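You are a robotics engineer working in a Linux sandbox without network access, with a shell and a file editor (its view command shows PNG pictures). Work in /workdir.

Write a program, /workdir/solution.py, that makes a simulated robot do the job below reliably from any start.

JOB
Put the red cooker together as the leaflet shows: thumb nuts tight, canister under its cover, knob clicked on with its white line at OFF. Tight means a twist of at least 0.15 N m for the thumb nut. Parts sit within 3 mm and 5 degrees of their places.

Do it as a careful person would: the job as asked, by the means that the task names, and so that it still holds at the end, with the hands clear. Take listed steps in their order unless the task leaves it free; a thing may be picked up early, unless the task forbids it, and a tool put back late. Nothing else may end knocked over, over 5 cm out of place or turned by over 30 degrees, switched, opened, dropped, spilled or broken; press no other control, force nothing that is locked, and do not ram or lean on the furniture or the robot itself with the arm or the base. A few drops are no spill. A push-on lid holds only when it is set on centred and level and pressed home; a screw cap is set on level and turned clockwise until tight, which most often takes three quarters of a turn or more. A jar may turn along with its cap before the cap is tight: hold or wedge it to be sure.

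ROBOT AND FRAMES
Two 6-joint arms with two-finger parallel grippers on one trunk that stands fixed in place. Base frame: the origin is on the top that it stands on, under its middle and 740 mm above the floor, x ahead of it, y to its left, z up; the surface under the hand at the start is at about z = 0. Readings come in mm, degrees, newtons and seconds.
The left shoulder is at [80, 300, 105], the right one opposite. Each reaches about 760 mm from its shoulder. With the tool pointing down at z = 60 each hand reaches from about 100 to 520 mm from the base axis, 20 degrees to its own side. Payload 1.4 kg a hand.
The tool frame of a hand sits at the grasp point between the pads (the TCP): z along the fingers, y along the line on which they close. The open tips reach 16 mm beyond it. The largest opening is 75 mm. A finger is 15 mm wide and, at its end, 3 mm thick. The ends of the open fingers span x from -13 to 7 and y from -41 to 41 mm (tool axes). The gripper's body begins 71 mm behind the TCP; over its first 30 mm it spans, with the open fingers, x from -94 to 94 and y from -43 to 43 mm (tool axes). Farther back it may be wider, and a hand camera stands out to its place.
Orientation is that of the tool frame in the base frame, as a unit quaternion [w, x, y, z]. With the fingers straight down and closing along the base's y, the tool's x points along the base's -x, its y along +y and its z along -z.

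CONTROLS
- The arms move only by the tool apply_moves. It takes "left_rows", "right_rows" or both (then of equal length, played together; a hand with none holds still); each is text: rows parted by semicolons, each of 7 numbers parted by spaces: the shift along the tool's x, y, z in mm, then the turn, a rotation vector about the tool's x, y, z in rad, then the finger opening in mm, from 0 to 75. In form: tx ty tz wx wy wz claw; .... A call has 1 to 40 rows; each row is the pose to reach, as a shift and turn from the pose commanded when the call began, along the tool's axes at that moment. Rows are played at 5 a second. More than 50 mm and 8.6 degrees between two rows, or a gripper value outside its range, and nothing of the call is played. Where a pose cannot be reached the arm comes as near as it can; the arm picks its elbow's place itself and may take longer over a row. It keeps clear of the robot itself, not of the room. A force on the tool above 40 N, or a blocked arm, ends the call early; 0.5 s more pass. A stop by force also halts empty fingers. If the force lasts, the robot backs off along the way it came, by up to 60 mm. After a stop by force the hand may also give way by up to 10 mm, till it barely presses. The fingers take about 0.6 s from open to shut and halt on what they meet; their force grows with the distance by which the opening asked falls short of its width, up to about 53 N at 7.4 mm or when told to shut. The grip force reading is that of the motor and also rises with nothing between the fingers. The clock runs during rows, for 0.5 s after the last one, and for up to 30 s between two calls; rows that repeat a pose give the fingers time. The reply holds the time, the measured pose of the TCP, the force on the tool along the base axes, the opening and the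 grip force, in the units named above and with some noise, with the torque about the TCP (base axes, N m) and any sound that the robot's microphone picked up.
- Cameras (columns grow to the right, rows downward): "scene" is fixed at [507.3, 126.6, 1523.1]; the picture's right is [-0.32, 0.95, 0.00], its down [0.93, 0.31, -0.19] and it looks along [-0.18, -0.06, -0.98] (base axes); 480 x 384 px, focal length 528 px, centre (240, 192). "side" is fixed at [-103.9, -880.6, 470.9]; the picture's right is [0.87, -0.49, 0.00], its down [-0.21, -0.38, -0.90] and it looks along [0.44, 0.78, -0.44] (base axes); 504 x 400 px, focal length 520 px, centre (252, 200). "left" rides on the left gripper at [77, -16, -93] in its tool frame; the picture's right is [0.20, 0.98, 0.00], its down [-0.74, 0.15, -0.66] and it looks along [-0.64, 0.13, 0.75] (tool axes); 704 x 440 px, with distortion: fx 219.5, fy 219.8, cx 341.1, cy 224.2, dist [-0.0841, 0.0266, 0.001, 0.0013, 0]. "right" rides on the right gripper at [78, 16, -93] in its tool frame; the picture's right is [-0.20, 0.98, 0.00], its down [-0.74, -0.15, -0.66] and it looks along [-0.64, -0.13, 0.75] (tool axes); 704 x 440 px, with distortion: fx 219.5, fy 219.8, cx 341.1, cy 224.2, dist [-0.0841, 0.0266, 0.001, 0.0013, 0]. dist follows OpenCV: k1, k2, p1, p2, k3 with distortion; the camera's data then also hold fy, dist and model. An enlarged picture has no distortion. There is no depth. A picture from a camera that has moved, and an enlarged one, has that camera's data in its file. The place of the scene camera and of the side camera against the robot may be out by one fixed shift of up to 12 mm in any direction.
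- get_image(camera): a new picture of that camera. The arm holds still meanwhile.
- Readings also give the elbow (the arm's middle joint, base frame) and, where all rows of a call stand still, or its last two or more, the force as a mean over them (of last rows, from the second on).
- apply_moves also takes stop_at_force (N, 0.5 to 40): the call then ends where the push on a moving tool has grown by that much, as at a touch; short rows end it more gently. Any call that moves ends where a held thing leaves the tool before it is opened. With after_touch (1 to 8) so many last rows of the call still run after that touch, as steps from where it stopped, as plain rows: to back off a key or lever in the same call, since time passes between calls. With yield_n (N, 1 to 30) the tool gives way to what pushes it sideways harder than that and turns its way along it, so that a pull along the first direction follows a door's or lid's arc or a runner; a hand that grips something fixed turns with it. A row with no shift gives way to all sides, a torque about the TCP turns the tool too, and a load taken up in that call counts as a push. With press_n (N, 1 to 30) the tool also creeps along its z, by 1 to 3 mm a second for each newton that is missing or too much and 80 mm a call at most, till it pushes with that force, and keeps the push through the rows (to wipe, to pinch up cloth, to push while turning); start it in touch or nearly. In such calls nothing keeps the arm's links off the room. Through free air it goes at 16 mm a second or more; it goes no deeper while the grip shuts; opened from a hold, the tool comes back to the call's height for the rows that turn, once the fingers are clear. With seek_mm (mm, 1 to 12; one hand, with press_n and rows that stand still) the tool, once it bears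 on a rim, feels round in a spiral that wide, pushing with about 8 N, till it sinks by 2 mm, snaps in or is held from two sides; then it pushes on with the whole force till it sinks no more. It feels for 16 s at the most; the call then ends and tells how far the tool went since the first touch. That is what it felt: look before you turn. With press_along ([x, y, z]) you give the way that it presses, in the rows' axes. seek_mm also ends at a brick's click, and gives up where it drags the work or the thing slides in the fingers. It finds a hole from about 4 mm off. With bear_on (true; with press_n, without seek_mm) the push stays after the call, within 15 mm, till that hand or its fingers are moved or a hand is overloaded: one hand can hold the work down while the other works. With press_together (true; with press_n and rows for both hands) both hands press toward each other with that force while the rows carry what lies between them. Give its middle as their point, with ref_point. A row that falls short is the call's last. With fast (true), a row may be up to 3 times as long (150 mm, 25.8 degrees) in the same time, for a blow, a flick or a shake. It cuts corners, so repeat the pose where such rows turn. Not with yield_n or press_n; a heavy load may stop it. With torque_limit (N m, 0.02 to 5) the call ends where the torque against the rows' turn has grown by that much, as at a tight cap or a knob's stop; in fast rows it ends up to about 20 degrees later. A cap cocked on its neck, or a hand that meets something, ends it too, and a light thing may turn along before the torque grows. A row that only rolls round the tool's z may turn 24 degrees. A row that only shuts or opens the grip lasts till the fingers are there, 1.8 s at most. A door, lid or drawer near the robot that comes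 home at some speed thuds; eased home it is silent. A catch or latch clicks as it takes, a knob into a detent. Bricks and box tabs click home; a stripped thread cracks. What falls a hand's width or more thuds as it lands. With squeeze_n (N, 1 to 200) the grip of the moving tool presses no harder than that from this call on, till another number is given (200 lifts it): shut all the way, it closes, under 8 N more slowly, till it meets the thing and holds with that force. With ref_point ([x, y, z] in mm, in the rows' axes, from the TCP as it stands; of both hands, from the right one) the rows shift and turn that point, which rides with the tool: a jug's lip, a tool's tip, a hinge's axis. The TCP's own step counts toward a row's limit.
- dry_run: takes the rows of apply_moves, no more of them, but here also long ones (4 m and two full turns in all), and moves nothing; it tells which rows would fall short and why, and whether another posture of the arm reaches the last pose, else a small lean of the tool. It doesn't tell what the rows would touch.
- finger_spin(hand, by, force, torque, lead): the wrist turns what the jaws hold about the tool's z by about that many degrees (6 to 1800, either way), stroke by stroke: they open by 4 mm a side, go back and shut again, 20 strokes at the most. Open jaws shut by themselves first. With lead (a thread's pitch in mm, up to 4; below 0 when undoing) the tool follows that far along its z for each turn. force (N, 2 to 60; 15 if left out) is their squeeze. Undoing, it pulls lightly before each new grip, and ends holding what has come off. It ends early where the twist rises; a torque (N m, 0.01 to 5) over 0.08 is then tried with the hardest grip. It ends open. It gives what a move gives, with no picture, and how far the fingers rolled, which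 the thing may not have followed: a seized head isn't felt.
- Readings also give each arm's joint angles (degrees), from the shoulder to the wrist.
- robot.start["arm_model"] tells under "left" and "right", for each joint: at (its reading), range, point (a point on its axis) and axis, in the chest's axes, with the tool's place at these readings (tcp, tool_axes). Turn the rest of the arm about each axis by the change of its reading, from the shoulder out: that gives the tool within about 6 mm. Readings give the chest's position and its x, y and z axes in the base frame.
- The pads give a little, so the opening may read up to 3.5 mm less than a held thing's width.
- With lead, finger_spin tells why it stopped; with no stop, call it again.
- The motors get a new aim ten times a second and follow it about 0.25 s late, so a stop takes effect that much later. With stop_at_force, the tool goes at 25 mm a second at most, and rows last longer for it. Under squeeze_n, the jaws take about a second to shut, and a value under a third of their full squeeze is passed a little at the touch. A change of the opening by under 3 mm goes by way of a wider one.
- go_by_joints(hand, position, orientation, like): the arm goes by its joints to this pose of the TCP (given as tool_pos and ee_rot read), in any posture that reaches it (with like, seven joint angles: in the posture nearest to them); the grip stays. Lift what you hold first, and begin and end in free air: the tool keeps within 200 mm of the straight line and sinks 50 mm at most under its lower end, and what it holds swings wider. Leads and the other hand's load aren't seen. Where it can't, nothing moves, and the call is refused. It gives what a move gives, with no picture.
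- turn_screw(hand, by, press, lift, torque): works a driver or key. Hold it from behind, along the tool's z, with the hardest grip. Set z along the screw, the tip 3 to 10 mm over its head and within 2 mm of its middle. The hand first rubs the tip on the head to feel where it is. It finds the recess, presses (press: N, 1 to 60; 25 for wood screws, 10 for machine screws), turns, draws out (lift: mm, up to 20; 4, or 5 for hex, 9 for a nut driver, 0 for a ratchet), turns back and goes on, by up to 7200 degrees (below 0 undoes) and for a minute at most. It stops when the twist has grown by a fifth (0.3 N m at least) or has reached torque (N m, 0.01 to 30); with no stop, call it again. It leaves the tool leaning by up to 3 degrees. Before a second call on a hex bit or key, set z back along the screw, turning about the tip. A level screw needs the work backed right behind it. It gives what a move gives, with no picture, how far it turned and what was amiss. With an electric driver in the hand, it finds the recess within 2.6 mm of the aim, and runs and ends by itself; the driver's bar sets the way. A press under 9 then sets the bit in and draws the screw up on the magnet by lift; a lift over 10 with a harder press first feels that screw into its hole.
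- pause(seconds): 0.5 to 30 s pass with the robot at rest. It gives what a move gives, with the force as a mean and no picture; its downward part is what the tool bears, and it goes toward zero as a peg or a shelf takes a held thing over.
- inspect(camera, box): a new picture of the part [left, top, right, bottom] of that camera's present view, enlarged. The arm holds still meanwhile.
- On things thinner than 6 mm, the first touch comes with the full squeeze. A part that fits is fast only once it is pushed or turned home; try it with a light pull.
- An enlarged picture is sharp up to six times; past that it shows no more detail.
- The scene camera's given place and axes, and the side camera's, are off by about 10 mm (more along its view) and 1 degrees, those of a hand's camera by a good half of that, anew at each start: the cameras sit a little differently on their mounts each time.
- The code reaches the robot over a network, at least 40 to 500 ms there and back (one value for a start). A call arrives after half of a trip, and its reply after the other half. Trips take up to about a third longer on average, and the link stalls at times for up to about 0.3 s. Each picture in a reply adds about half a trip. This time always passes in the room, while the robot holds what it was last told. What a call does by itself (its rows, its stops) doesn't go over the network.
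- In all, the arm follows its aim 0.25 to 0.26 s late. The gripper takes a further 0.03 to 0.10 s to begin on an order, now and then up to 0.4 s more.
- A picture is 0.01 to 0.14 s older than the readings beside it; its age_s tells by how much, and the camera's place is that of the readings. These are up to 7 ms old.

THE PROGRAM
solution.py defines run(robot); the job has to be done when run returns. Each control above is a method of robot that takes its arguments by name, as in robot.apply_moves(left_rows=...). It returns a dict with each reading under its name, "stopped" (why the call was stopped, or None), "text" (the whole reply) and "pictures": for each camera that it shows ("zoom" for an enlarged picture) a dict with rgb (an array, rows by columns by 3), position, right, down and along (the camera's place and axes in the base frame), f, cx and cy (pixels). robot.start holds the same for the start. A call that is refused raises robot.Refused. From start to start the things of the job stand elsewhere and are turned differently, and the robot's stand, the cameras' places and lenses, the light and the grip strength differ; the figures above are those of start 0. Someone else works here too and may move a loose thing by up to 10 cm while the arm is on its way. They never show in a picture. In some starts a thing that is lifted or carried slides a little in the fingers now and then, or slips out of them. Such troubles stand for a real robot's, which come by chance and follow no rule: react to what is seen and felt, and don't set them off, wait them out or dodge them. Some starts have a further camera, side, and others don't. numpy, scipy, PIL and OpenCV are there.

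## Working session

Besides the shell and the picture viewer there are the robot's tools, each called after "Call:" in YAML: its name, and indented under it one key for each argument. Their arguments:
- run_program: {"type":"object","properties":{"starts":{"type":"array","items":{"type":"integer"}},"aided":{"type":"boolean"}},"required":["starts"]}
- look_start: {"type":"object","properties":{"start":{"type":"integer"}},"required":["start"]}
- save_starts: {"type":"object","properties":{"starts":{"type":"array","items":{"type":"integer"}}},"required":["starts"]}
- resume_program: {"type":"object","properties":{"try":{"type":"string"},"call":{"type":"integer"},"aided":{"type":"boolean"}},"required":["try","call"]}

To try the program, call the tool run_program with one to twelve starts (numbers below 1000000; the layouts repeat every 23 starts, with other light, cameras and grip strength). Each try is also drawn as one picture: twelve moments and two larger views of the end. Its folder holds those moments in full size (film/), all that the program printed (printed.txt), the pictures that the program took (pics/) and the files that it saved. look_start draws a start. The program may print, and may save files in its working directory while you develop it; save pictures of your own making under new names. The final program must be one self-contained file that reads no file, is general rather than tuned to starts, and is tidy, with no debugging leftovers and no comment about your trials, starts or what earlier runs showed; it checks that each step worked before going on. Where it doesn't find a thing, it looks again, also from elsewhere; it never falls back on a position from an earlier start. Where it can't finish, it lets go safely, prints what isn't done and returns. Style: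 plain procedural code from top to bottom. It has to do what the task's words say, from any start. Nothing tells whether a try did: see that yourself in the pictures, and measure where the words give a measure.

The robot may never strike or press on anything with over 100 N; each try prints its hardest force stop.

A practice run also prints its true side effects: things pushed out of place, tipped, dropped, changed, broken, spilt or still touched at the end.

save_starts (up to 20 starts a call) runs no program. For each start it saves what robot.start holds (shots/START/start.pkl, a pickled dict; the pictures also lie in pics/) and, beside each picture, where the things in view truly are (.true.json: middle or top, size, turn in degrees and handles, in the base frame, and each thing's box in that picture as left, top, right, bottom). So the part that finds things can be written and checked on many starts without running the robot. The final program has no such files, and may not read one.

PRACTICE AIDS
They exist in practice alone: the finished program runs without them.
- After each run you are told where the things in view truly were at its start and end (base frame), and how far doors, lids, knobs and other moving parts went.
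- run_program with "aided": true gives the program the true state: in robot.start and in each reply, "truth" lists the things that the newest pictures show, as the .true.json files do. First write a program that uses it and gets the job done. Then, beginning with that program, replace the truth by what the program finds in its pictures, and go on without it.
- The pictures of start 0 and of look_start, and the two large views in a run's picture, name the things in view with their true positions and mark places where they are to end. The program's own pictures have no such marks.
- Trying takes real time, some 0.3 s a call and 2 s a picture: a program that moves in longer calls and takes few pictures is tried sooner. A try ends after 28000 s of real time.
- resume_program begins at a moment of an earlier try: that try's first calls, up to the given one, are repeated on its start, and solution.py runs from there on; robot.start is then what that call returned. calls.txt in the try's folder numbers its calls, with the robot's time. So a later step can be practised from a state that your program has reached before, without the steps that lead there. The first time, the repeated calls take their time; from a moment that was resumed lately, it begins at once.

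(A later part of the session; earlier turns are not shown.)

```bash
cd /workdir; cat src/e_room.py src/f_move.py
```

```text
# ---------------------------------------------------------------- what is known of the room

cell = Record()


class Setback(Exception):
    """A step did not work out and has to be taken again."""


def make_arm(name, side):
    """The true joint angles differ from the read ones by the offsets, and the whole hand is off by the drift.

    For the readings to come out as wanted, the motors have to aim beyond them by the sag.
    """
    zero = np.zeros(6)
    return Record(name=name, side=side, offsets=zero, drift=np.zeros(3), read=zero, want=zero, sag=zero, aim=zero,
                  in_step=False, gap=75.0, held=None, width=0.0, grip=EYE, first_grip=EYE,
                  failures=[], given_mount=EYE, seen_mount=EYE, mount=EYE)


def make_thing(kind, T):
    """Once a thing is mounted, its place holds its pose in the cooker's frame."""
    return Record(kind=kind, T=T, place=None)


def other(arm):
    return cell.arms[arm is cell.arms[0]]


def pose_at(arm, q):
    """The tool's true pose when the joints read q."""
    return shift(*arm.drift) @ links(arm.side, q + arm.offsets)[-1]


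def joints_at(arm, T):
    return joints_for(arm.side, shift(*-arm.drift) @ T) - arm.offsets


def tool(arm):
    return pose_at(arm, arm.read)


def body_at(arm, q, hand):
    foot, forearm, balls = arm_balls(arm.side, q + arm.offsets, hand)
    return foot, forearm + [*arm.drift, 0], balls + [*arm.drift, 0]


def middle_of(thing):
    return carry(thing.T, thing.kind.middle)


def toppled(thing):
    return tilt_of(thing.T) > 38


def hulls_at(m, T, swell=0.0):
    return [planes @ inv(T) - [0, 0, 0, swell] for planes in m.hulls]


def leaflet():
    """The space at the back of the table where the leaflet leans."""
    return hull([[x, cell.middle + y, z] for y in (-235, 235) for x, z in ((530, 0), (900, 0), (730, 275), (900, 275))])


def footings():
    """The robot's pole and the foot plates of its arms."""
    return merge(solid(rect(-200, 60, -60, 60), 0, 900), *[solid(rect(20, 100, y - 106, y + 106), 0, 8) for y in (300, -300)])


def fence():
    """The table, the robot's footings, the leaflet, and the walls behind and to the left."""
    hulls = [np.array([[0, 0, 1, 3.0]])] + footings().hulls
    if cell.cooker:
        spots = np.array([middle_of(thing) for thing in cell.things])
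        back, left = max(725, spots[:, 0].max() + 60), max(cell.middle + 580, spots[:, 1].max() + 60)
        hulls += leaflet().hulls + [np.array([[-1, 0, 0, back]]), np.array([[0, -1, 0, left]])]
    return hulls


def obstacles(without=(), extra=()):
    """All that a hand must keep off. Loose things are given a wider berth."""
    hulls = fence() + cell.fixtures + list(extra)
    for thing in cell.things:
        if not any(thing is t for t in (*without, *[arm.held for arm in cell.arms])):
            exact = thing.kind is COOKER or thing.place is not None
            hulls += hulls_at(thing.kind.shape, thing.T, 0 if exact else 3)
    return bundle(hulls)


def room(arm, q, hand, packed, alone=False):
    """The least distance from the arm to the obstacles, and to the robot itself. Alone, the other arm is folded away."""
    foot, forearm, balls = body_at(arm, q, hand)
    moving, mate = np.r_[forearm, balls], other(arm)
    mate_balls = np.concatenate(body_at(mate, folded(-20) if alone else mate.read, hand_balls(mate.side, mate.gap)[::2]))
    as_read = arm_balls(arm.side, q, hand)
    return (clearance(np.r_[foot[-2:], moving], packed),
            min(separation(foot, balls) + 8, separation(as_read[0], as_read[2]), separation(moving, mate_balls) - 20))


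def bulk(arm):
    """Balls that cover the hand and what it holds."""
    hand = hand_balls(arm.side, max(arm.gap, cell.reply[arm.name + '_finger_gap']))
    if arm.held is None:
        return hand
    points = arm.held.kind.shape.points
    points = carry(arm.grip, points[::len(points) // 70 + 1])
    return np.r_[hand, np.c_[points, np.full(len(points), 2.0)]]


# ---------------------------------------------------------------- moving

TUCKED = np.array([-15.0, 85, 65, 90])


def ask(control, **arguments):
    """Call a control of the robot and take in its readings."""
    try:
        reply = getattr(cell.robot, control)(**arguments)
    except cell.robot.Refused as refusal:
        raise Setback(f'{control} was refused: {refusal}') from None
    take_readings(reply)
    return reply


def read_pose(reply, arm):
    T = shift(*reply[arm.name + '_tool_pos'])
    T[:3, :3] = Rotation.from_quat(np.roll(reply[arm.name + '_ee_rot'], -1)).as_matrix()
    return T


def take_readings(reply):
    cell.reply = reply
    for arm in cell.arms:
        arm.read = joints_for(arm.side, read_pose(reply, arm))


def finger_gap(arm):
    return cell.reply[arm.name + '_finger_gap']


def start_afresh(arm):
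    arm.aim, arm.want, arm.sag, arm.in_step = arm.read, arm.read, np.zeros(6), False


def play(arm, aims, pace=30.0, **options):
    """Lead the motors through these joint angles, by about pace mm a row. False if the arm was held up."""
    rows, degrees = [arm.aim], 16 if options.get('fast') else min(7.5, pace / 2)
    for aim in aims:
        poses = [links(arm.side, q)[-1] for q in np.linspace(rows[-1], aim, 7)]
        steps = [inv(a) @ b for a, b in zip(poses, poses[1:])]
        count = 6 * max(max(norm(D[:3, 3]) / pace, angle_of(D) / degrees) for D in steps)
        rows += list(np.linspace(rows[-1], aim, int(count) + 2)[1:])
    rows = rows[1:] + rows[-1:]
    for first in range(0, len(rows), 40):
        back = inv(links(arm.side, arm.aim)[-1])
        text = '; '.join(' '.join(f'{v:.5f}' for v in (*to_twist(back @ links(arm.side, q)[-1]), arm.gap))
                         for q in rows[first:first + 40])
        reply = ask('apply_moves', **{arm.name + '_rows': text}, **options)
        arm.aim = rows[first:first + 40][-1]
        if reply['stopped'] or 'out of reach' in reply['text']:
            start_afresh(arm)
            return False
    return True


def follow(arm, path, pace=30.0, **options):
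    """Go through these readings of the joints, allowing for the sag so far."""
    arm.want = path[-1]
    return play(arm, np.clip(np.array(path) + arm.sag, LOWEST + 0.5, HIGHEST - 0.5), pace, **options)


def straight(arm, goal, pace):
    """Joint angles along the straight line to the goal."""
    start = pose_at(arm, arm.want)
    way = to_twist(inv(start) @ goal)
    count = int(max(norm(way[:3]), 2 * np.degrees(norm(way[3:]))) / (0.7 * pace)) + 1
    path = joints_at(arm, np.array([start @ from_twist(way * k / count) for k in range(1, count + 1)]))
    if leeway(path[-1]).min() < -1:
        raise Setback('the pose is out of reach')
    return path


def glide(arm, goal, pace=8.0, **options):
    """Go straight to a tool pose. Gives the way from where the tool came to rest to the goal."""
    if not follow(arm, straight(arm, goal, pace), pace, **options):
        raise Setback(f'the {arm.name} arm was held up')
    return goal[:3, 3] - tool(arm)[:3, 3]


def make_up(arm, miss):
    """From now on aim farther by this way, with the three big joints."""
    J = np.array([(pose_at(arm, arm.read + 0.01 * e) - tool(arm))[:3, 3] for e in np.eye(6)[:3]]).T * 100
    arm.sag = arm.sag + np.r_[np.linalg.solve(J.T @ J + 0.02 * np.eye(3), J.T @ miss), 0, 0, 0]


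def learn_sag(arm, gain):
    arm.sag = np.clip(arm.sag + gain * (arm.want - arm.read), -6, 6)


def settle(arm, goal):
    """Go to a tool pose in free air, and learn how far each joint sags there."""
    for _ in range(3):
        miss = glide(arm, goal, 12)
        if norm(miss) < 2.5 and abs(arm.want - arm.read).max() < 1:
            break
        learn_sag(arm, 0.8)


def swoop(arm, goal, tolerance):
    """Come down onto a pose again and again by the same loop, so that the joints' friction acts alike, until it is met."""
    aside = turn(2, -arm.side * arm.read[0])[:3, 1]
    loop_poses = [shift(*(s * aside + h * UP)) @ goal for s, h in ((0, 4), (3, 8), (3, 8), (1, 6), (0, 4), (0, 2), (0, 0))]
    for _ in range(5):
        if not follow(arm, joints_at(arm, np.array(loop_poses)), 10):
            raise Setback(f'the {arm.name} arm was held up')
        miss = (goal @ arm.grip - tool(arm) @ arm.grip)[:3, 3]
        if norm(miss[:2]) < tolerance and abs(miss[2]) < 1.3 and angle_of(inv(goal) @ tool(arm)) < 0.7:
            break
        learn_sag(arm, 0.85)


def set_gap(arm, gap, **options):
    arm.gap = float(np.clip(gap, 0, 75))
    play(arm, [arm.aim] * 3, **options)


def above(arm, T, height):
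    """Joint angles with the tool so high above a pose, leaning outward no more than it must."""
    bearing = np.degrees(np.arctan2(T[1, 3] - 300 * arm.side, T[0, 3] - 60))
    pivot = shift(*T[:3, 3]) @ turn(2, bearing)
    choices = joints_at(arm, np.array([shift(z=height) @ pivot @ turn(1, -lean) @ inv(pivot) @ T for lean in range(0, 60, 2)]))
    best = choices[np.argmax(np.minimum(leeway(choices).min(1), 3))]
    return np.clip(best, LOWEST + 2, HIGHEST - 2)


def hover(arm, T, height):
    """Joint angles about so high above a pose, and farther out if the hand needs room from its own arm."""
    outward = unit(np.r_[T[0, 3] - 60, T[1, 3] - 300 * arm.side, 0])
    choices = [above(arm, shift(*out * outward) @ T, height) for out in (0, 10, 20, 30, 45)]
    hand, packed = bulk(arm), obstacles()
    return max(choices, key=lambda q: min(*room(arm, q, hand, packed), 8))


def route(arm, goal, margin):
    """The lowest way to the goal by the joints that keeps the margin from everything, else the clearest.

    Also gives by how much it falls short of the margin.
    """
    hand, packed, start = bulk(arm), obstacles(), arm.read
    ends = np.array([pose_at(arm, q) for q in (start, goal)])
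    slack = np.array([room(arm, q, hand, packed) for q in (start, goal)])

    def lifted(k, height, tuck):
        q = above(arm, ends[k], height) if height and ends[k][2, 2] < -0.5 else (start, goal)[k].copy()
        q[1:5] += tuck * (TUCKED - q[1:5])
        return q

    def judge(path):
        steps = np.concatenate([np.linspace(a, b, int(abs(b - a).max() / 4) + 2)[1:] for a, b in zip([start] + path, path)])
        rooms = np.array([room(arm, q, hand, packed) for q in steps])
        away = np.array([norm(ends[:, :3, 3] - pose_at(arm, q)[:3, 3]) for q in steps])
        wanted = np.minimum([margin, 8], (slack - 2 + 0.3 * away[..., None]).min(1))
        return (rooms < np.minimum(slack.min(0), 6) - 4).any(), (wanted - rooms).max(), path

    tried = []
    for height, tuck in ((0, 0), (40, 0), (80, 0), (120, 0), (50, 0.3), (50, 0.6), (50, 1), (0, 0.5), (0, 1)):
        path = [start, lifted(0, height, 0), lifted(0, height, tuck), lifted(1, height, tuck), lifted(1, height, 0), goal]
        tried.append(judge([b for a, b in zip(path, path[1:]) if abs(b - a).max() > 1e-6] or [goal]))
        if tried[-1][1] <= 0:
            break
    touches, shortfall, path = min(tried, key=lambda t: t[:2])
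    if touches:
        raise Setback(f'the {arm.name} arm has no clear way')
    return path, shortfall


def travel(arm, goal, margin=20.0):
    """Go to joint angles through free air. Out there, bring the record of the motors' aim back in step."""
    path, shortfall = route(arm, goal, margin)
    if not follow(arm, path, 22 if arm.held or shortfall > margin / 3 else 36):
        raise Setback(f'the {arm.name} arm was held up')
    if not arm.in_step:
        T = links(arm.side, arm.aim)[-1]
        ask('go_by_joints', hand=arm.name, position=T[:3, 3].tolist(),
            orientation=np.roll(Rotation.from_matrix(T[:3, :3]).as_quat(), 1).tolist())
        arm.in_step = True


def park(arm, bearings=(-45, -25)):
    """Fold the arm away, at the first of the bearings where there is room."""
    hand, packed = bulk(arm), obstacles()
    q = folded(next((b for b in bearings if min(room(arm, folded(b), hand, packed)) > 20), 0))
    if abs(q - arm.read).max() > 8:
        travel(arm, q)
```

```bash
cd /workdir; cat src/g_look.py src/h_survey.py
```

```text
# ---------------------------------------------------------------- looking

def eye_of(arm):
    """The true pose of a hand's camera or, with no arm, of the scene camera."""
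    return tool(arm) @ arm.mount if arm else cell.scene


def eye_for(view):
    """Where a picture was taken from, by what is known now."""
    return pose_at(view.arm, view.read) @ view.arm.mount if view.arm else cell.scene


def picture_of(arm, box):
    """An enlarged picture, with the camera's true pose and with the pieces of the robot that screen its view."""
    reply = cell.robot.inspect(camera=arm.name if arm else 'scene', box=[int(v) for v in box])
    view = make_view(reply['pictures']['zoom'])
    if arm:
        arm.read = view.read = joints_for(arm.side, view.T @ inv(arm.given_mount))
        view.screens = hulls_at(finger_hulls(finger_gap(arm)), inv(arm.mount))
    else:
        limbs = [balls for a in cell.arms for balls in body_at(a, a.read, hand_balls(a.side, a.gap))]
        view.screens = hulls_at(merge(*map(wrapped, limbs)), inv(cell.scene))
    view.arm, view.T = arm, eye_of(arm)
    return view


def snap(arm, points, border=0.0):
    """A picture that takes in the points and a border of so many mm round them."""
    lens = cell.lenses[arm.name if arm else 'scene']
    size = np.array(lens['rgb'].shape[1::-1])
    seen = carry(inv(eye_of(arm)), points)
    rays = np.concatenate([(seen[:, :2] + b) / np.maximum(seen[:, 2:], 20) for b in (border, -border)])
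    rays = np.clip(rays, [-1.7, -1.1], [1.7, 0.55 if arm else 1.1])
    k1, k2 = lens.get('dist', np.zeros(2))[:2]
    square = (rays ** 2).sum(1, keepdims=True)
    pixels = np.clip([lens['cx'], lens['cy']] + lens['f'] * rays * (1 + k1 * square + k2 * square ** 2), 0, size)
    half = size / 2 * max((np.ptp(pixels, axis=0) / size).max(), 0.2)
    middle = np.clip((pixels.min(0) + pixels.max(0)) / 2, half, size - half)
    return picture_of(arm, np.r_[middle - half, middle + half])


def blockers_in(view, things=()):
    hulls = list(view.screens)
    for thing in things:
        held = view.arm and view.arm.held is thing
        hulls += hulls_at(thing.kind.shape, inv(view.arm.mount) @ view.arm.grip if held else inv(view.T) @ thing.T, 1.0)
    return hulls


def sight(view, m, guesses, reach, trust, behind=(), keep=5):
    """Fit a model within reach mm of any of the guesses. Gives its best pose, how well that matches, and how firmly."""
    blockers = blockers_in(view, behind)
    guesses = [inv(view.T) @ T for T in guesses]
    pixels = min(reach * view.f / max(carry(guesses[0], m.points.mean(0))[2], 100), 130)
    starts = [(score, T, guess) for guess in guesses for score, T in slide(view, m, guess, pixels, blockers, 2)]
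    starts = sorted(starts, key=lambda start: -start[0])[:keep] + [(0, guesses[0], guesses[0])]
    fits = []
    for _, T, guess in starts:
        T, firmness = refine(view, m, T, (14, 9, 5, 3, 2) if pixels > 20 else (7, 4, 3, 2), blockers, guess, trust)
        fits.append(Record(score=match(view, m, T, blockers), T=view.T @ T, seen=T, firmness=firmness))
    return max(fits, key=lambda fit: fit.score)


def showing(kind, T):
    """A part's model at rest. An upright prong has its foot hidden in a socket."""
    socketed = kind is PRONG and tilt_of(T) < 38
    return portion(kind.shape, lambda points: points[:, 2] > PRONG.entry) if socketed else kind.shape


def by_holes(view, T, behind=()):
    """The pan's pose, or that pose after a quarter turn if its two holes show there."""
    holes = portion(PAN.shape, lambda points: abs(points[:, :2]).min(1) > 50)
    holes = portion(holes, lambda points: abs(points[:, :2]).max(1) < 70)
    here, across = [sight(view, holes, [T @ D], 2, stiffness(1, 0.3), behind, keep=1).score for D in (EYE, ACROSS)]
    return T @ ACROSS if across > max(here + 0.1, 0.35) else T


def mounted():
    return [thing for thing in cell.things if thing.place is not None]


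def loose(kind):
    return [thing for thing in cell.things if thing.kind is kind and thing.place is None]


def holder_of(kind, seat):
    return next((thing for thing in mounted() if thing.kind is kind and norm((thing.place - seat)[:3, 3]) < 20), None)


def assembly():
    return merge(COOKER.shape, *[moved(thing.kind.shape, thing.place) for thing in mounted()])


def set_cooker(T):
    cell.cooker.T = T
    for thing in mounted():
        thing.T = T @ thing.place


# ---------------------------------------------------------------- calibration

def find_fingers(arm):
    """Work out where the camera sits on the hand from how it sees the fingers."""
    m = finger_edges(finger_gap(arm))
    view = snap(arm, carry(tool(arm), m.points), 12)
    view.screens = []
    guesses = [view.T @ shift(z=depth) @ inv(arm.mount) for depth in range(-18, 19, 3)]
    return sight(view, m, guesses, 14, stiffness(6, 0.4), keep=8)


def weigh(fit, mm, degrees):
    """The square root of a fit's information matrix, allowing for a further error of so many mm and degrees."""
    spread = np.linalg.inv(fit.firmness + stiffness(50, 10)) + np.linalg.inv(stiffness(mm, degrees))
    return np.linalg.cholesky(np.linalg.inv(spread)).T


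def adjust(sightings):
    """Find the cooker's pose, the arms' errors and the cameras' poses that agree best with the sightings."""
    first = cell.cooker.T
    spread = np.r_[100, 100, 20, 12, 12, 20, [0.02] * 3, np.tile(np.repeat([0.8, 3, 4, 0.4, 0.004], 3), 2)]
    roots = [weigh(fit, 1, 0.3) if view.arm else weigh(fit, (2, 2, 6), (3, 3, 0.3)) for view, fit in sightings]

    def misses(x, weights):
        v = x * spread
        set_cooker(shift(*first[:2, 3] + v[:2]) @ turn(2, yaw_of(first) + v[2]))
        cell.scene = cell.given_scene @ from_twist(v[3:9])
        for arm, own in zip(cell.arms, (v[9:24], v[24:])):
            arm.offsets, arm.mount = own[:6], from_twist(own[9:]) @ arm.seen_mount
            arm.drift = own[6:9] + (links(arm.side, READY)[-1] - links(arm.side, READY + arm.offsets)[-1])[:3, 3]
        return np.concatenate([x] + [weight * root @ to_twist(inv(eye_for(view) @ fit.seen) @ cell.cooker.T)
                                     for (view, fit), root, weight in zip(sightings, roots, weights)])

    x, even = np.zeros(len(spread)), np.ones(len(sightings))
    weights = even
    for _ in range(4):
        x = least_squares(misses, x, method='lm', ftol=1e-3, args=(weights,)).x
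        weights = 1 / np.hypot(1, norm(misses(x, even)[len(x):].reshape(-1, 6)) / 4)


def lookouts(arm, points, count):
    """Postures, as unlike each other as can be, from which a hand's camera sees most of the points."""
    random = np.random.default_rng(0)
    packed, hand, screen = obstacles(), bulk(arm), hulls_at(finger_hulls(75), inv(arm.mount))
    x, y = points.mean(0)[:2] - [60, 300 * arm.side]
    bearing = -arm.side * np.degrees(np.arctan2(y, x))
    found = []
    for q in random.uniform([bearing - 25, -25, 35, 45, 70, -100], [bearing + 25, 55, 115, 83, 110, 100], (4000, 6)):
        T = pose_at(arm, q)
        if 150 < T[2, 3] < 260 and T[2, 2] < -0.6:
            seen = carry(inv(T @ arm.mount), points)
            inside = (abs(seen[:, 0]) < 1.2 * seen[:, 2]) & (abs(seen[:, 1] + 0.25 * seen[:, 2]) < 0.7 * seen[:, 2])
            share = np.mean(inside & ~hidden(screen, seen, np.zeros(3)))
            if share > 0.3 and leeway(q).min() > 3 and min(np.subtract(room(arm, q, hand, packed), [50, 20])) > 0:
                found.append((share - norm(seen).mean() / 1500, q))
    found = np.array([q for _, q in sorted(found, key=lambda f: -f[0])[:8 * count]])
    chosen = list(found[:1])
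    while 0 < len(chosen) < min(count, len(found)):
        chosen.append(found[norm((found[:, None] - chosen) * [1, 1, 1, 1, 2, 0.4]).min(1).argmax()])
    return chosen


def calibrate_mount(arm):
    """Look at the fingers against several backgrounds until two views agree."""
    fits = []
    for q in lookouts(arm, carry(cell.cooker.T, COOKER.shape.points[::10]), 5):
        travel(arm, q, 40)
        fits.append(find_fingers(arm))
        best = max(fits, key=lambda fit: fit.score)
        if sum(norm(fit.seen[:3, 3] - best.seen[:3, 3]) < 1.2 for fit in fits) > 1:
            break
    arm.mount = arm.seen_mount = inv(best.seen)


def calibrate(arm, sightings):
    """Learn the arm's errors from views of the cooker, searching less widely as the views come to agree."""
    calibrate_mount(arm)
    views = []
    for q in lookouts(arm, carry(cell.cooker.T, COOKER.shape.points[::10]), 7):
        travel(arm, q, 40)
        ask('pause', seconds=0.5)
        views.append(snap(arm, carry(cell.cooker.T, COOKER.corners), 30))
    random, centre = np.random.default_rng(0), shift(*COOKER.middle)
    fits, doubt = [Record(score=0.0)] * len(views), 1.0
    for _ in range(7):
        for k, view in enumerate(views):
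            view.T = eye_for(view)
            swings = random.normal(0, doubt, (int(50 * doubt), 6)) * [15, 15, 12, 0.05, 0.05, 0.05]
            guesses = [cell.cooker.T @ centre @ from_twist(v) @ inv(centre) for v in (np.zeros(6), *swings)]
            fit = sight(view, COOKER.shape, guesses, 45 * doubt, stiffness(30, 6))
            fit = sight(view, COOKER.shape, [fit.T], 4, stiffness(10, 2), keep=1)
            fits[k], view.slopes = max(fits[k], fit, key=lambda f: f.score), {}
        least = max(0.42, (0.75 + 0.15 * doubt) * sorted(fit.score for fit in fits)[-2])
        good = [(view, fit) for view, fit in zip(views, fits) if fit.score > least]
        adjust(sightings + good)
        doubt *= 0.35 if len(good) > 1 else 1
        if doubt < 0.1:
            return sightings + good
    raise Setback(f'the {arm.name} hand camera does not make out the cooker')


# ---------------------------------------------------------------- finding the parts

PITCH = 3.0
PLAN = np.stack(np.meshgrid(np.arange(10, 760, PITCH), np.arange(-750, 900, PITCH), 12, indexing='ij'), -1)[:, :, 0]
PARTS = [PAN, COVER, CANISTER, RING, NUT, CAP, KNOB, PRONG, BASE]


def plan_index(points):
    index = ((points[:, :2] - PLAN[0, 0, :2]) / PITCH).round().astype(int)
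    return tuple(np.clip(index, 0, np.array(PLAN.shape[:2]) - 1).T)


def blurred(layer, mm):
    return cv2.GaussianBlur(layer.astype(np.float32), (0, 0), mm / PITCH)


def table_colour(rgb):
    grey = rgb[np.ptp(rgb, axis=-1) < 0.25 * rgb.max(-1)]
    return np.percentile(grey, 60, axis=0) + 1 if len(grey) else np.full(3, 170.0)


def plan_view(view):
    """The picture laid onto the table's plan, in shares of the table's colour, and where the plan is in plain sight."""
    seen = carry(inv(view.T), PLAN)
    pixels = project(view, seen)
    rgb = cv2.remap(view.rgb, pixels.astype(np.float32), None, cv2.INTER_LINEAR, borderMode=cv2.BORDER_REPLICATE)
    shown = (pixels > 0).all(-1) & (pixels < view.size).all(-1) & (norm(seen) < 2 * view.T[2, 3])
    shown[shown] = ~hidden(view.screens, seen[shown], np.zeros(3))
    if cell.cooker:
        shown &= abs(PLAN[..., 1] - cell.middle) < 620
        shown[shown] = ~hidden(merge(leaflet(), footings()).hulls, PLAN[shown] - [0, 0, 8], view.T[:3, 3])
    return rgb / table_colour(rgb[shown]), shown


def painted(rgb, paint):
    """How surely each pixel has this paint, from 0 to 1."""
    r, g, b = np.moveaxis(rgb + 0.02, -1, 0)
    brightest, darkest = np.max([r, g, b], 0), np.min([r, g, b], 0)
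    grey = darkest / brightest - 0.7
    excess = {'red': np.minimum(r - g, 2 * (r - 2 * g + b)) / r - 0.08,
              'brass': np.minimum(g - b, 2 * (2 * g - r - b)) / g - 0.1,
              'blue': (b - r) / b - 0.18,
              'black': np.minimum(0.85 - brightest, 2 * grey) * 0.6,
              'steel': np.minimum(brightest - 0.5, grey)}[paint]
    return np.clip(excess / 0.15, 0, 1).astype(np.float32)


def clues(rgb, shown, kind):
    """Points of the plan where a patch has a part's paint and size, the likeliest first."""
    layer = painted(rgb, kind.paint)
    if kind.paint == 'steel':
        light = rgb.mean(-1)
        layer = np.minimum(10 * abs(blurred(light, 2) - blurred(light, 5)), 1) * cv2.erode(layer, np.ones((3, 3)))
    elif kind.radius < 50:
        layer = cv2.morphologyEx(layer, cv2.MORPH_TOPHAT, cv2.getStructuringElement(cv2.MORPH_ELLIPSE, (27, 27)))
    heat = blurred(layer * shown, 0.45 * kind.radius)
    peaks = (heat >= cv2.dilate(heat, np.ones((9, 9)))) & (heat > 0.08)
    return PLAN[peaks][np.argsort(-heat[peaks])]


def paint_share(view, kind, T):
    outline = cv2.convexHull(project(view, carry(inv(view.T) @ T, kind.corners)).astype(np.int32))
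    inside = cv2.fillConvexPoly(np.zeros(view.rgb.shape[:2], np.uint8), outline, 1) > 0
    return painted(view.rgb[inside] / table_colour(view.rgb[~inside]), kind.paint).sum() / max(inside.sum(), 1)


def identify(arm, kind, clue):
    """Fit a part in each way it can lie to an enlarged picture of the clue. Gives the best score and pose."""
    eye = eye_of(arm)[:3, 3]

    def at_height(z):
        return eye + (clue - eye) * (z - eye[2]) / (clue[2] - eye[2])

    on_cooker = cell.cooker and (abs(carry(inv(cell.cooker.T), at_height(75)) - COOKER.middle)[:2] < [158, 120]).all()
    ground = FLOOR if on_cooker else 0 if kind is COOKER else BOARD / 2
    view = snap(arm, clue[None], 1.3 * kind.radius + 15)
    reach, found = 0.3 * kind.radius + 9, []
    for rest in kind.rests:
        m = moved(showing(kind, rest), rest)
        start = shift(*at_height(ground + m.points[:, 2].mean())[:2], ground)
        yaws = np.arange(0, kind.period if tilt_of(rest) < 1 else 360, 15 if kind.radius < 35 else 7.5)
        lean = 8 if kind.radius < 35 else 1.5
        fit = sight(view, m, [start @ turn(2, a) for a in yaws], reach, stiffness((reach, reach, reach / 3), (lean, lean, 10)), keep=6)
        T = shift(*fit.T[:3, 3]) @ turn(2, yaw_of(fit.T)) @ rest
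        if kind is PAN:
            T = T @ inv(fit.T) @ by_holes(view, fit.T)
        screened = hidden(view.screens, carry(inv(view.T) @ T, kind.shape.points), np.zeros(3)).mean()
        if screened < (0.25 if kind.radius < 50 else 0.5) and paint_share(view, kind, T) > 0.25:
            found.append((fit.score - 0.05 * (tilt_of(rest) > 1), T))
    return max(found, key=lambda f: f[0], default=(0.0, EYE))


def missing(kind):
    return kind.count - sum(thing.kind is kind for thing in cell.things)


def search(arm, kinds, on_cooker=False):
    """Look over all that a camera shows for the things that are missing, and note where the table is bare."""
    view = snap(arm, carry(eye_of(arm), [[-170, -110, 100], [170, 110, 100]]))
    rgb, shown = plan_view(view)
    light = blurred(rgb.mean(-1), 4)
    cell.bare |= shown & (np.hypot(*np.gradient(light)) < 0.01) & (painted(rgb, 'steel') > 0.5) & (light > 0.75)

    def strike_off(thing):
        outline = wrapped(placed_balls(thing.T, np.c_[thing.kind.corners, np.full(len(thing.kind.corners), 5)]))
        shown[shown] = ~hidden(outline.hulls, PLAN[shown] - [0, 0, 6], view.T[:3, 3])

    for thing in cell.things:
        if not (on_cooker and (thing.kind is COOKER or thing.kind is PAN)):
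            strike_off(thing)
    for kind in filter(missing, kinds):
        for clue in clues(rgb, shown, kind)[:3 if kind.radius > 50 else 7 + missing(kind)]:
            if missing(kind) and shown[plan_index(clue[None])][0]:
                score, T = identify(arm, kind, clue)
                if score > kind.proof and all(norm(middle_of(t) - carry(T, kind.middle)) > 20 for t in cell.things):
                    cell.things.append(make_thing(kind, T))
                    strike_off(cell.things[-1])


def find_cooker():
    for bearing in 0, 40, -20:
        for arm in cell.arms:
            park(arm, [bearing])
        search(None, [COOKER])
        if cell.things:
            cell.cooker, cell.middle = cell.things[0], middle_of(cell.things[0])[1]
            return
    raise Setback('the cooker is not to be seen')


def follow_cooker():
    """See with the scene camera whether the cooker has been moved."""
    view, m = snap(None, carry(cell.cooker.T, COOKER.corners), 60), assembly()
    trust = stiffness((100, 100, 1), (0.5, 0.5, 10))
    still = sight(view, m, [cell.cooker.T], 3, trust, keep=1)
    gone = sight(view, m, [cell.cooker.T @ turn(2, a) for a in range(-20, 21, 2)], 110, trust)
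    if gone.score > still.score + 0.1:
        set_cooker(gone.T)


def survey():
    """Find all loose parts anew: with the scene camera while the arms make way in turn, then with the hand cameras."""
    cell.things, cell.bare[:] = [cell.cooker, *mounted()], False
    for count, bearings in enumerate(([-45, -25], [35], [0], [-80, 60])):
        if count < 2 or any(map(missing, PARTS)):
            for arm in cell.arms:
                park(arm, bearings)
            if count == 0:
                follow_cooker()
            search(None, PARTS, on_cooker=count == 3)
    for arm in cell.arms:
        for q in [np.array([bearing, *bend, 90, 0.0]) for bend in ((-25, 95, 82), (15, 45, 82)) for bearing in (-60, 0, 60)]:
            if any(map(missing, PARTS)) and min(room(arm, q, bulk(arm), obstacles(), alone=True)) > 20:
                park(other(arm))
                travel(arm, q, 40)
                search(arm, PARTS, on_cooker=True)
    if not mounted():
        cell.fixtures = [hulls_at(solid(rect(-8, 32, -7, 7), -8, 16), t.T)[0] for t in loose(PRONG) if not toppled(t)]
        cell.fixtures += [hulls_at(solid(rect(-28, 28, -55, 55), -37, -12), t.T)[0] for t in loose(CANISTER)]
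```

```bash
cd /workdir; cat src/i_plan.py; cat dev/z_debug.py dev/ed.py
```

```text
# ---------------------------------------------------------------- choosing hands and grips

def wide_gap(width):
    return np.minimum(75.0, width + 20)


def strain(arm, poses, rise):
    """How awkward each tool pose is, together with a straight rise from it. Infinite if out of reach."""
    q = joints_at(arm, np.stack([poses, shift(z=rise) @ poses]))
    spare = leeway(q).min(0) - [0, 0, 6, 0, 0, 2]
    cost = (np.maximum(0, 1 - spare / [10, 10, 30, 10, 10, 20]) ** 2).sum(-1) * 3 + ((q[0, ..., 4] - 90) / 45) ** 2
    for failed in arm.failures:
        cost = cost + 3 * np.exp(-(((poses - failed)[..., :2, :] * [3, 3, 3, 0.03]) ** 2).sum((-1, -2)))
    return np.where((spare.min(-1) > 1.5) & (poses[..., 2, 2] < -0.3), cost + (poses[..., 2, 1] / 0.3) ** 2, np.inf)


def crowding(arm, T, gap, packed):
    """How tight a tool pose is for the arm. Infinite if it would touch anything."""
    hand = hand_balls(arm.side, gap)
    outer, own = room(arm, joints_at(arm, T), hand, packed, alone=True)
    if outer < -1.5 or own < 0:
        return np.inf
    body = clearance(placed_balls(T, hand[hand[:, 2] < -40]), packed)
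    return max(0, 1 - outer / 3) + 2 * max(0, 1 - body / 14) + max(0, 1 - own / 12)


def grip_costs(arm, kind, T, grips, rise, gaps=None, packed=None, sweep=0):
    """For each grip, the cost of holding a part at pose T with it, and the best of the poses that look like T.

    With a sweep, the hand also has to be able to turn the part clockwise by so many of its periods.
    """
    alike = T @ kind.spins
    poses = alike[:, None] @ grips
    costs = strain(arm, poses, rise)
    if packed is not None:
        for spin, grip in zip(*np.nonzero(np.isfinite(costs))):
            costs[spin, grip] += crowding(arm, poses[spin, grip], gaps[grip], packed)
    costs = np.max([np.roll(costs, k, 0) for k in range(sweep + 1)], 0)
    return costs.min(0), alike[costs.argmin(0)]


def lift_of(kind, T):
    """How far a part has to rise straight to come free."""
    return kind.entry + 10 if kind is PRONG or carry(T, kind.corners)[:, 2].max() > 70 else 12


def ground_under(kind, T):
    """The plane of the table or board on which a part lies."""
    return np.array([[0, 0, 1, 2 - min(carry(T, kind.corners)[:, 2].min(), BOARD)]])


def pick_costs(arm, thing, T, grips, widths):
    kind = thing.kind
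    packed = obstacles(without=[thing], extra=hulls_at(kind.shape, T) + [ground_under(kind, T)])
    return grip_costs(arm, kind, T, grips, lift_of(kind, T), wide_gap(widths), packed)


def put_costs(arm, thing, T, seated, grips, widths, gone=()):
    """At a seat, the hand must not lean so far that its camera cannot look down on the work."""
    kind = thing.kind
    costs, ends = grip_costs(arm, kind, T, grips, kind.entry + 9 if seated else 12, widths + kind.play,
                             obstacles([thing, *gone], [ground_under(kind, T)]), 3 if seated and kind is NUT else 0)
    return np.where(seated & (grips[:, 2, 0] < -0.6), np.inf, costs), ends


def tipping(kind, costs):
    """For each grip, the least cost of putting a part down with the hand leaning as for a nearby grip, and that grip."""
    tips = abs(LEANS[:, None] - LEANS)
    table = costs.reshape(-1, 1, len(LEANS)) + np.where(tips <= kind.tip, (tips / 12) ** 2, np.inf)
    return table.min(-1).ravel(), (table.argmin(-1) + len(LEANS) * np.arange(len(table))[:, None]).ravel()


def plan_carry(thing, start, end, seated):
    """The best arm and grip to take a thing from start to end in one go."""
    kind, plans = thing.kind, [Record(cost=np.inf)]
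    for arm in cell.arms:
        picks, puts = [grip_costs(arm, kind, T, kind.grips, 0)[0] for T in (start, end)]
        to_pick = np.isfinite(picks + (puts if seated else tipping(kind, puts)[0]))
        to_put = to_pick if seated else np.isfinite(puts + tipping(kind, picks)[0])
        if to_pick.any():
            starts = np.array([start] * len(picks))
            picks[to_pick], starts[to_pick] = pick_costs(arm, thing, start, kind.grips[to_pick], kind.widths[to_pick])
            puts[to_put] = put_costs(arm, thing, end, seated, kind.grips[to_put], kind.widths[to_put])[0]
            puts, leans = (puts, range(len(puts))) if seated else tipping(kind, puts)
            costs = picks + puts + kind.dislike
            k = costs.argmin()
            plans.append(Record(cost=costs[k], thing=thing, arm=arm, start=starts[k], end=end, seated=seated, seat=None,
                                grip=kind.grips[k], width=kind.widths[k], tipped=kind.grips[leans[k]] @ inv(kind.grips[k])))
    return min(plans, key=lambda plan: plan.cost)


def free_spots(thing, rest):
    """Poses at which a thing can lie in this way on the table or a board, where these were seen to be bare."""
    kind, spots = thing.kind, []
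    packed = obstacles(without=[thing])
    reach = np.r_[np.ptp(carry(rest, kind.corners), axis=0)[:2] / 2 + 12, 0]
    patch = np.stack(np.meshgrid(*[np.linspace(-r, r, int(r / 4) + 1) for r in reach]), -1).reshape(-1, 3)
    for x in range(130, 521, 30):
        for y in middle_of(cell.cooker)[1] + np.arange(-510, 511, 30):
            for yaw in range(0, kind.period if tilt_of(rest) < 1 else 360, 45):
                T = shift(x, y) @ turn(2, yaw)
                balls = np.c_[carry(shift(z=12) @ T, patch), np.full(len(patch), 10)]
                if cell.bare[plan_index(balls)].all() and clearance(balls, packed) > 0:
                    spots.append(shift(z=BOARD / 2) @ T @ rest)
    return spots


def plan_relay(thing, goal, rest):
    """The best way to lay a thing on a free spot from where either hand can take it on.

    From upright it goes on to the goal, and from its side to upright.
    """
    kind, grips, widths, upright = thing.kind, thing.kind.grips, thing.kind.widths, tilt_of(rest) < 1
    picks = np.array([pick_costs(arm, thing, thing.T, grips, widths)[0] for arm in cell.arms]) + kind.dislike
    if upright:
        onward = np.array([put_costs(arm, thing, goal, True, grips, widths)[0] for arm in cell.arms]) + kind.dislike
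    else:
        onward = np.where(grips[:, 2, 2] < -0.45, 0, np.inf)
    best, spots, hopes = Record(cost=np.inf), free_spots(thing, rest), []
    for T in spots:
        there = np.array([grip_costs(arm, kind, T, grips, 15)[0] for arm in cell.arms])
        hopes.append((picks + [tipping(kind, c)[0] for c in there]).min() + (there + onward).min()
                     + norm(T[:3, 3] - thing.T[:3, 3]) / 1000)
    for rank, k in enumerate(np.argsort(hopes)[:30]):
        if hopes[k] + 0.1 * rank + 0.3 >= best.cost:
            break
        plan = plan_carry(thing, thing.T, spots[k], False)
        if plan.cost < best.cost:
            plan.cost += (np.array([pick_costs(arm, thing, spots[k], grips, widths)[0] for arm in cell.arms]) + onward).min()
            best = min(best, plan, key=lambda p: p.cost)
    best.cost += 2 if upright else 12
    return best


def plan_prongs(seats):
    """The first move of the cheapest series that fills the sockets. A prong may go from socket to socket."""
    holders = [holder_of(PRONG, seat) for seat in seats] + loose(PRONG)
    poses = [thing.T if thing else cell.cooker.T @ seats[k] for k, thing in enumerate(holders)]
    things = [thing or make_thing(PRONG, T) for thing, T in zip(holders, poses)]
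    picks = [[pick_costs(arm, thing, thing.T, PRONG.grips, PRONG.widths)[0] for arm in cell.arms] for thing in things]
    puts = [[put_costs(arm, thing, thing.T, True, PRONG.grips, PRONG.widths, loose(PRONG))[0] for arm in cell.arms]
            for thing in things[:4]]
    moves = (np.array(picks)[:, None] + puts + PRONG.dislike).min((2, 3)) + 2
    queue, done = [(0.0, [bool(thing) for thing in holders], [])], set()
    best = (sum(queue[0][1][:4]), 0.0, [])
    while queue:
        cost, filled, series = heapq.heappop(queue)
        best = max(best, (sum(filled[:4]), -cost, series))
        if tuple(filled) not in done:
            done.add(tuple(filled))
            for a, b in np.argwhere(np.isfinite(moves)).tolist():
                in_the_way = [k for k in np.flatnonzero(filled) if norm(middle_of(things[k]) - middle_of(things[b])) < 50]
                if filled[a] and not filled[b] and set(in_the_way) <= {a}:
                    after = [(full and k != a) or k == b for k, full in enumerate(filled)]
                    heapq.heappush(queue, (cost + moves[a, b], after, series + [(a, b)]))
    if not best[2]:
        return Record(cost=np.inf)
    a, b = best[2][0]
    plan = plan_carry(holders[a], poses[a], poses[b], True)
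    plan.seat = seats[b]
    return plan


def plan_step(kind, seats):
    """The next move that brings a loose part to an empty seat, or nearer to it. One that is already at a seat goes first."""
    pairs = [(thing, seat) for thing in loose(kind) for seat in seats if not holder_of(kind, seat)]
    begun = [(thing, seat) for thing, seat in pairs if entered(kind, thing.T, seat)]
    plans = [plan_prongs(seats)] if kind is PRONG else []
    for thing, seat in [] if kind is PRONG else begun or pairs:
        plans.append(plan_carry(thing, thing.T, cell.cooker.T @ seat, True))
        plans[-1].seat = seat
    for rest, worth in zip(kind.rests, (3, 20)):
        if not begun and min(plan.cost for plan in plans) > (20 if kind is PRONG else worth):
            plans.append(plan_relay(pairs[0][0], cell.cooker.T @ pairs[0][1], rest))
    return min(plans, key=lambda plan: plan.cost)


# ================= dev harness
import pickle, os, io, time, json, traceback, glob
np.set_printoptions(precision=2, suppress=True, linewidth=200)
KN = {'red cooker': COOKER, 'drip pan': PAN, 'thumb nut': NUT, 'burner base': BASE, 'flame ring': RING, 'burner cap': CAP, 'pot prong': PRONG,
      'control knob': KNOB, 'blue gas canister': CANISTER, 'canister cover': COVER}
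KINDS_ = {k.name: k for k in KN.values()}
DEV = Record(log=[], n=0, truth=[], t0=time.time(), ck={}, overlay=True, quiet=False)
def tpose(t):
    k = KN[t['name']]; x, y, z = t['centre']
    if k is COOKER: return shift(x, y) @ turn(2, t['yaw']) @ shift(-46.3)
    return shift(x, y, z) @ turn(2, t['yaw']) @ shift(*-k.middle)
class Pk(pickle.Pickler):
    def persistent_id(self, o):
        if isinstance(o, Record) and hasattr(o, 'paint') and KINDS_.get(o.name) is o: return o.name
        if isinstance(o, Spy): return 'robot'
class Upk(pickle.Unpickler):
    def persistent_load(self, i): return KINDS_.get(i)
import builtins
OUT = io.StringIO()
def print(*a, **k): builtins.print(*a, **k, file=OUT)
def say(*a): print('[%d]' % DEV.n, *a)
class Spy:
    def __init__(s, r): s.r = r; s.start = r.start; s.Refused = r.Refused; s.keep('start', {}, r.start)
    def keep(s, name, kw, r):
        d = {k: v for k, v in r.items() if k != 'pictures'}
        d['pictures'] = {c: {k: v for k, v in p.items() if k != 'rgb'} for c, p in r.get('pictures', {}).items()}
        if r.get('truth'):
            DEV.truth = r['truth']
        DEV.log.append((DEV.n, name, kw, d, [(a.aim.copy(), a.sag.copy()) for a in getattr(cell, 'arms', [])]))
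        if name != 'start':
            odd = [l for l in r.get('text', '').split('\n') if l and not l.startswith(('time_s', 'left_', 'right_', 'chest', 'left joints', 'right joints'))]
            if (odd or r.get('stopped')) and name != 'inspect': say('!!', name, r.get('stopped'), ' / '.join(odd)[:300])
    def __getattr__(s, name):
        def f(**kw):
            DEV.n += 1
            try: r = getattr(s.r, name)(**kw)
            except s.Refused as e:
                say('REFUSED', name, e); DEV.log.append((DEV.n, name, kw, dict(refused=str(e)), [])); raise
            s.keep(name, kw, r); return r
        return f
def tw(T): return to_twist(T) * [1, 1, 1, 57.3, 57.3, 57.3]
_sight = sight
def sight(view, m, guesses, reach, trust, behind=(), keep=5):
    fit = _sight(view, m, guesses, reach, trust, behind, keep)
    who = traceback.extract_stack()[-2].name
    if not DEV.quiet: say('  %s %.2f d' % (who, fit.score), fit.T[:3, 3] - guesses[0][:3, 3], 'a', tw(inv(guesses[0]) @ fit.T)[3:], 'sd', np.sqrt(np.diag(np.linalg.inv(fit.firmness + trust)))[:3])
    DEV.log.append((DEV.n, 'fit', who, dict(score=fit.score, px=visible_edges(view, m, fit.seen, blockers_in(view, behind)).pixels.astype(np.float32)), []))
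    return fit
def traced(name):
    f = globals()[name]
    def g(*a, **k):
        if name == 'plan_step':
            b = io.BytesIO(); Pk(b).dump(vars(cell)); open('ck%04d.pkl' % DEV.n, 'wb').write(b.getvalue())
        r = f(*a, **k)
        if name == 'plan_step' and r.cost < 1e9:
            say('PLAN %s %s cost %.1f' % (a[0].name, r.arm.name, r.cost), 'from', r.start[:3, 3], 'tilt %.0f' % tilt_of(r.start), 'to', r.end[:3, 3], 'seated', r.seated, 'lean %.0f' % np.degrees(np.arcsin(-r.grip[2, 0])), 'w', r.width, 't=%.0f cpu=%.0f' % (time.time() - DEV.t0, time.process_time()))
        if name == 'adjust': say('adjust', cell.cooker.T[:2, 3], '%.1f' % yaw_of(cell.cooker.T), *[np.r_[x.offsets, x.drift].round(1) for x in cell.arms], tw(inv(cell.given_scene) @ cell.scene))
        if name == 'set_gap' and not DEV.quiet: say('  gap', a[1], '->', finger_gap(a[0]), cell.reply[a[0].name + '_grasp_force'])
        if name == 'sink': say('  sink left %.1f' % r, cell.reply[a[0].name + '_force'], (tool(a[0]) - a[1])[:2, 3])
        if name == 'swoop': say('  swoop', tw(inv(a[1]) @ tool(a[0])))
        if name == 'off_seat': say('  off_seat', r, tw(inv(cell.cooker.T @ a[2]) @ a[1]), [(t['centre'], t['yaw'], t['tilt']) for t in DEV.truth if KN.get(t['name']) is a[0] and norm(t['centre'] - a[1][:3, 3]) < 40])
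        if name == 'stroke_range': say('  strokes', r)
        if name == 'twist_on' and DEV.ck.get('tw') != DEV.n: DEV.ck['tw'] = DEV.n; print('%.2f' % r, end=' ')
        if name in ('insert', 'set_down'):
            say('TRUE', [(t['centre'], t['yaw'], t['tilt'], {k: v for k, v in t.items() if k not in ('name', 'centre', 'yaw', 'tilt', 'size', 'foot_top_z')}) for t in DEV.truth if KN.get(t['name']) is a[0].thing.kind or t['name'] == 'red cooker'])
        return r
    globals()[name] = g
for _n in ('plan_step', 'adjust', 'set_gap', 'insert', 'set_down', 'sink', 'swoop', 'off_seat', 'stroke_range', 'twist_on'): traced(_n)
_fc = follow_cooker
def follow_cooker():
    if not DEV.ck.get('mos') and not RESUME:
        DEV.ck['mos'] = 1
        for r in range(5):
            for c in range(5): cell.robot.inspect(camera='scene', box=[95 * c, 76 * r, 95 * c + 100, 76 * r + 80])
    _fc()
_search = search
def search(arm, kinds, on_cooker=False):
    n = len(cell.things); _search(arm, kinds, on_cooker)
    def err(th):
        ts = [t for t in DEV.truth if KN.get(t['name']) is th.kind]
        if not ts: return '?'
        t = min(ts, key=lambda t: norm(t['centre'] - middle_of(th)))
        return '%.0f' % norm(t['centre'] - middle_of(th)) + ('/y%.0f' % wrap(yaw_of(th.T) - t['yaw'], th.kind.period) if th.kind.period > ROUND else '') + ('/t%.0f:%.0f' % (tilt_of(th.T), t['tilt']) if max(t['tilt'], tilt_of(th.T)) > 4 else '')
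    say('SEARCH', arm and arm.name, ' '.join(t.kind.name.split()[-1] + ' ' + err(t) for t in cell.things[n:]), '| missing', [k.name for k in kinds if missing(k)])
class Setback(Exception):
    def __init__(s, text): say('SETBACK', text); super().__init__(text); DEV.ck['sb'] = DEV.ck.get('sb', 0) + 1; assert DEV.ck['sb'] < 7, 'too many setbacks'
_run = run
def run(robot):
    try:
        if RESUME:
            DEV.n = RESUME[1]
            vars(cell).update(Upk(open('/workdir/runs/%s/ck%04d.pkl' % tuple(RESUME), 'rb')).load()); cell.robot = Spy(robot)
            globals().update(wake=lambda r: None, get_ready=lambda: None)
            if 'experiment' in globals(): return experiment()
        _run(Spy(robot))
    except Exception:
        print(traceback.format_exc())
    finally:
        say('END t=%.0f cpu=%.0f' % (time.time() - DEV.t0, time.process_time()))
        open('dev.txt', 'w').write(OUT.getvalue())
        pickle.dump(DEV.log, open('log.pkl', 'wb'))
import glob
def _p(p): return glob.glob('/workdir/src/'+p+'_*.py')[0] if len(p)==1 else p
def sub(p,a,b):
    p=_p(p); s=open(p).read(); assert a in s,(p,a); open(p,'w').write(s.replace(a,b))
def between(p,a,b,new):
    p=_p(p); s=open(p).read(); i=s.index(a); j=s.index(b,i) if b else len(s); open(p,'w').write(s[:i]+new+s[j:])
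def func(new):
    """replace the top-level function that new begins with"""
    import re
    name=re.match(r'def (\w+)',new.lstrip()).group(1)
    for p in glob.glob('/workdir/src/*.py'):
        s=open(p).read(); m=re.search(r'^def '+name+r'\(.*?(?=\n\n\n\S|\n*\Z)',s,re.S|re.M)
        if m: open(p,'w').write(s[:m.start()]+new.strip()+s[m.end():]); return
    raise KeyError(name)
def drop(name):
    import re
    for p in glob.glob('/workdir/src/*.py'):
        s=open(p).read(); m=re.search(r'^def '+name+r'\(.*?(\n\n\n(?=\S)|\Z)',s,re.S|re.M)
        if m: open(p,'w').write((s[:m.start()]+s[m.end():]).rstrip()+'\n'); return
    raise KeyError(name)
```

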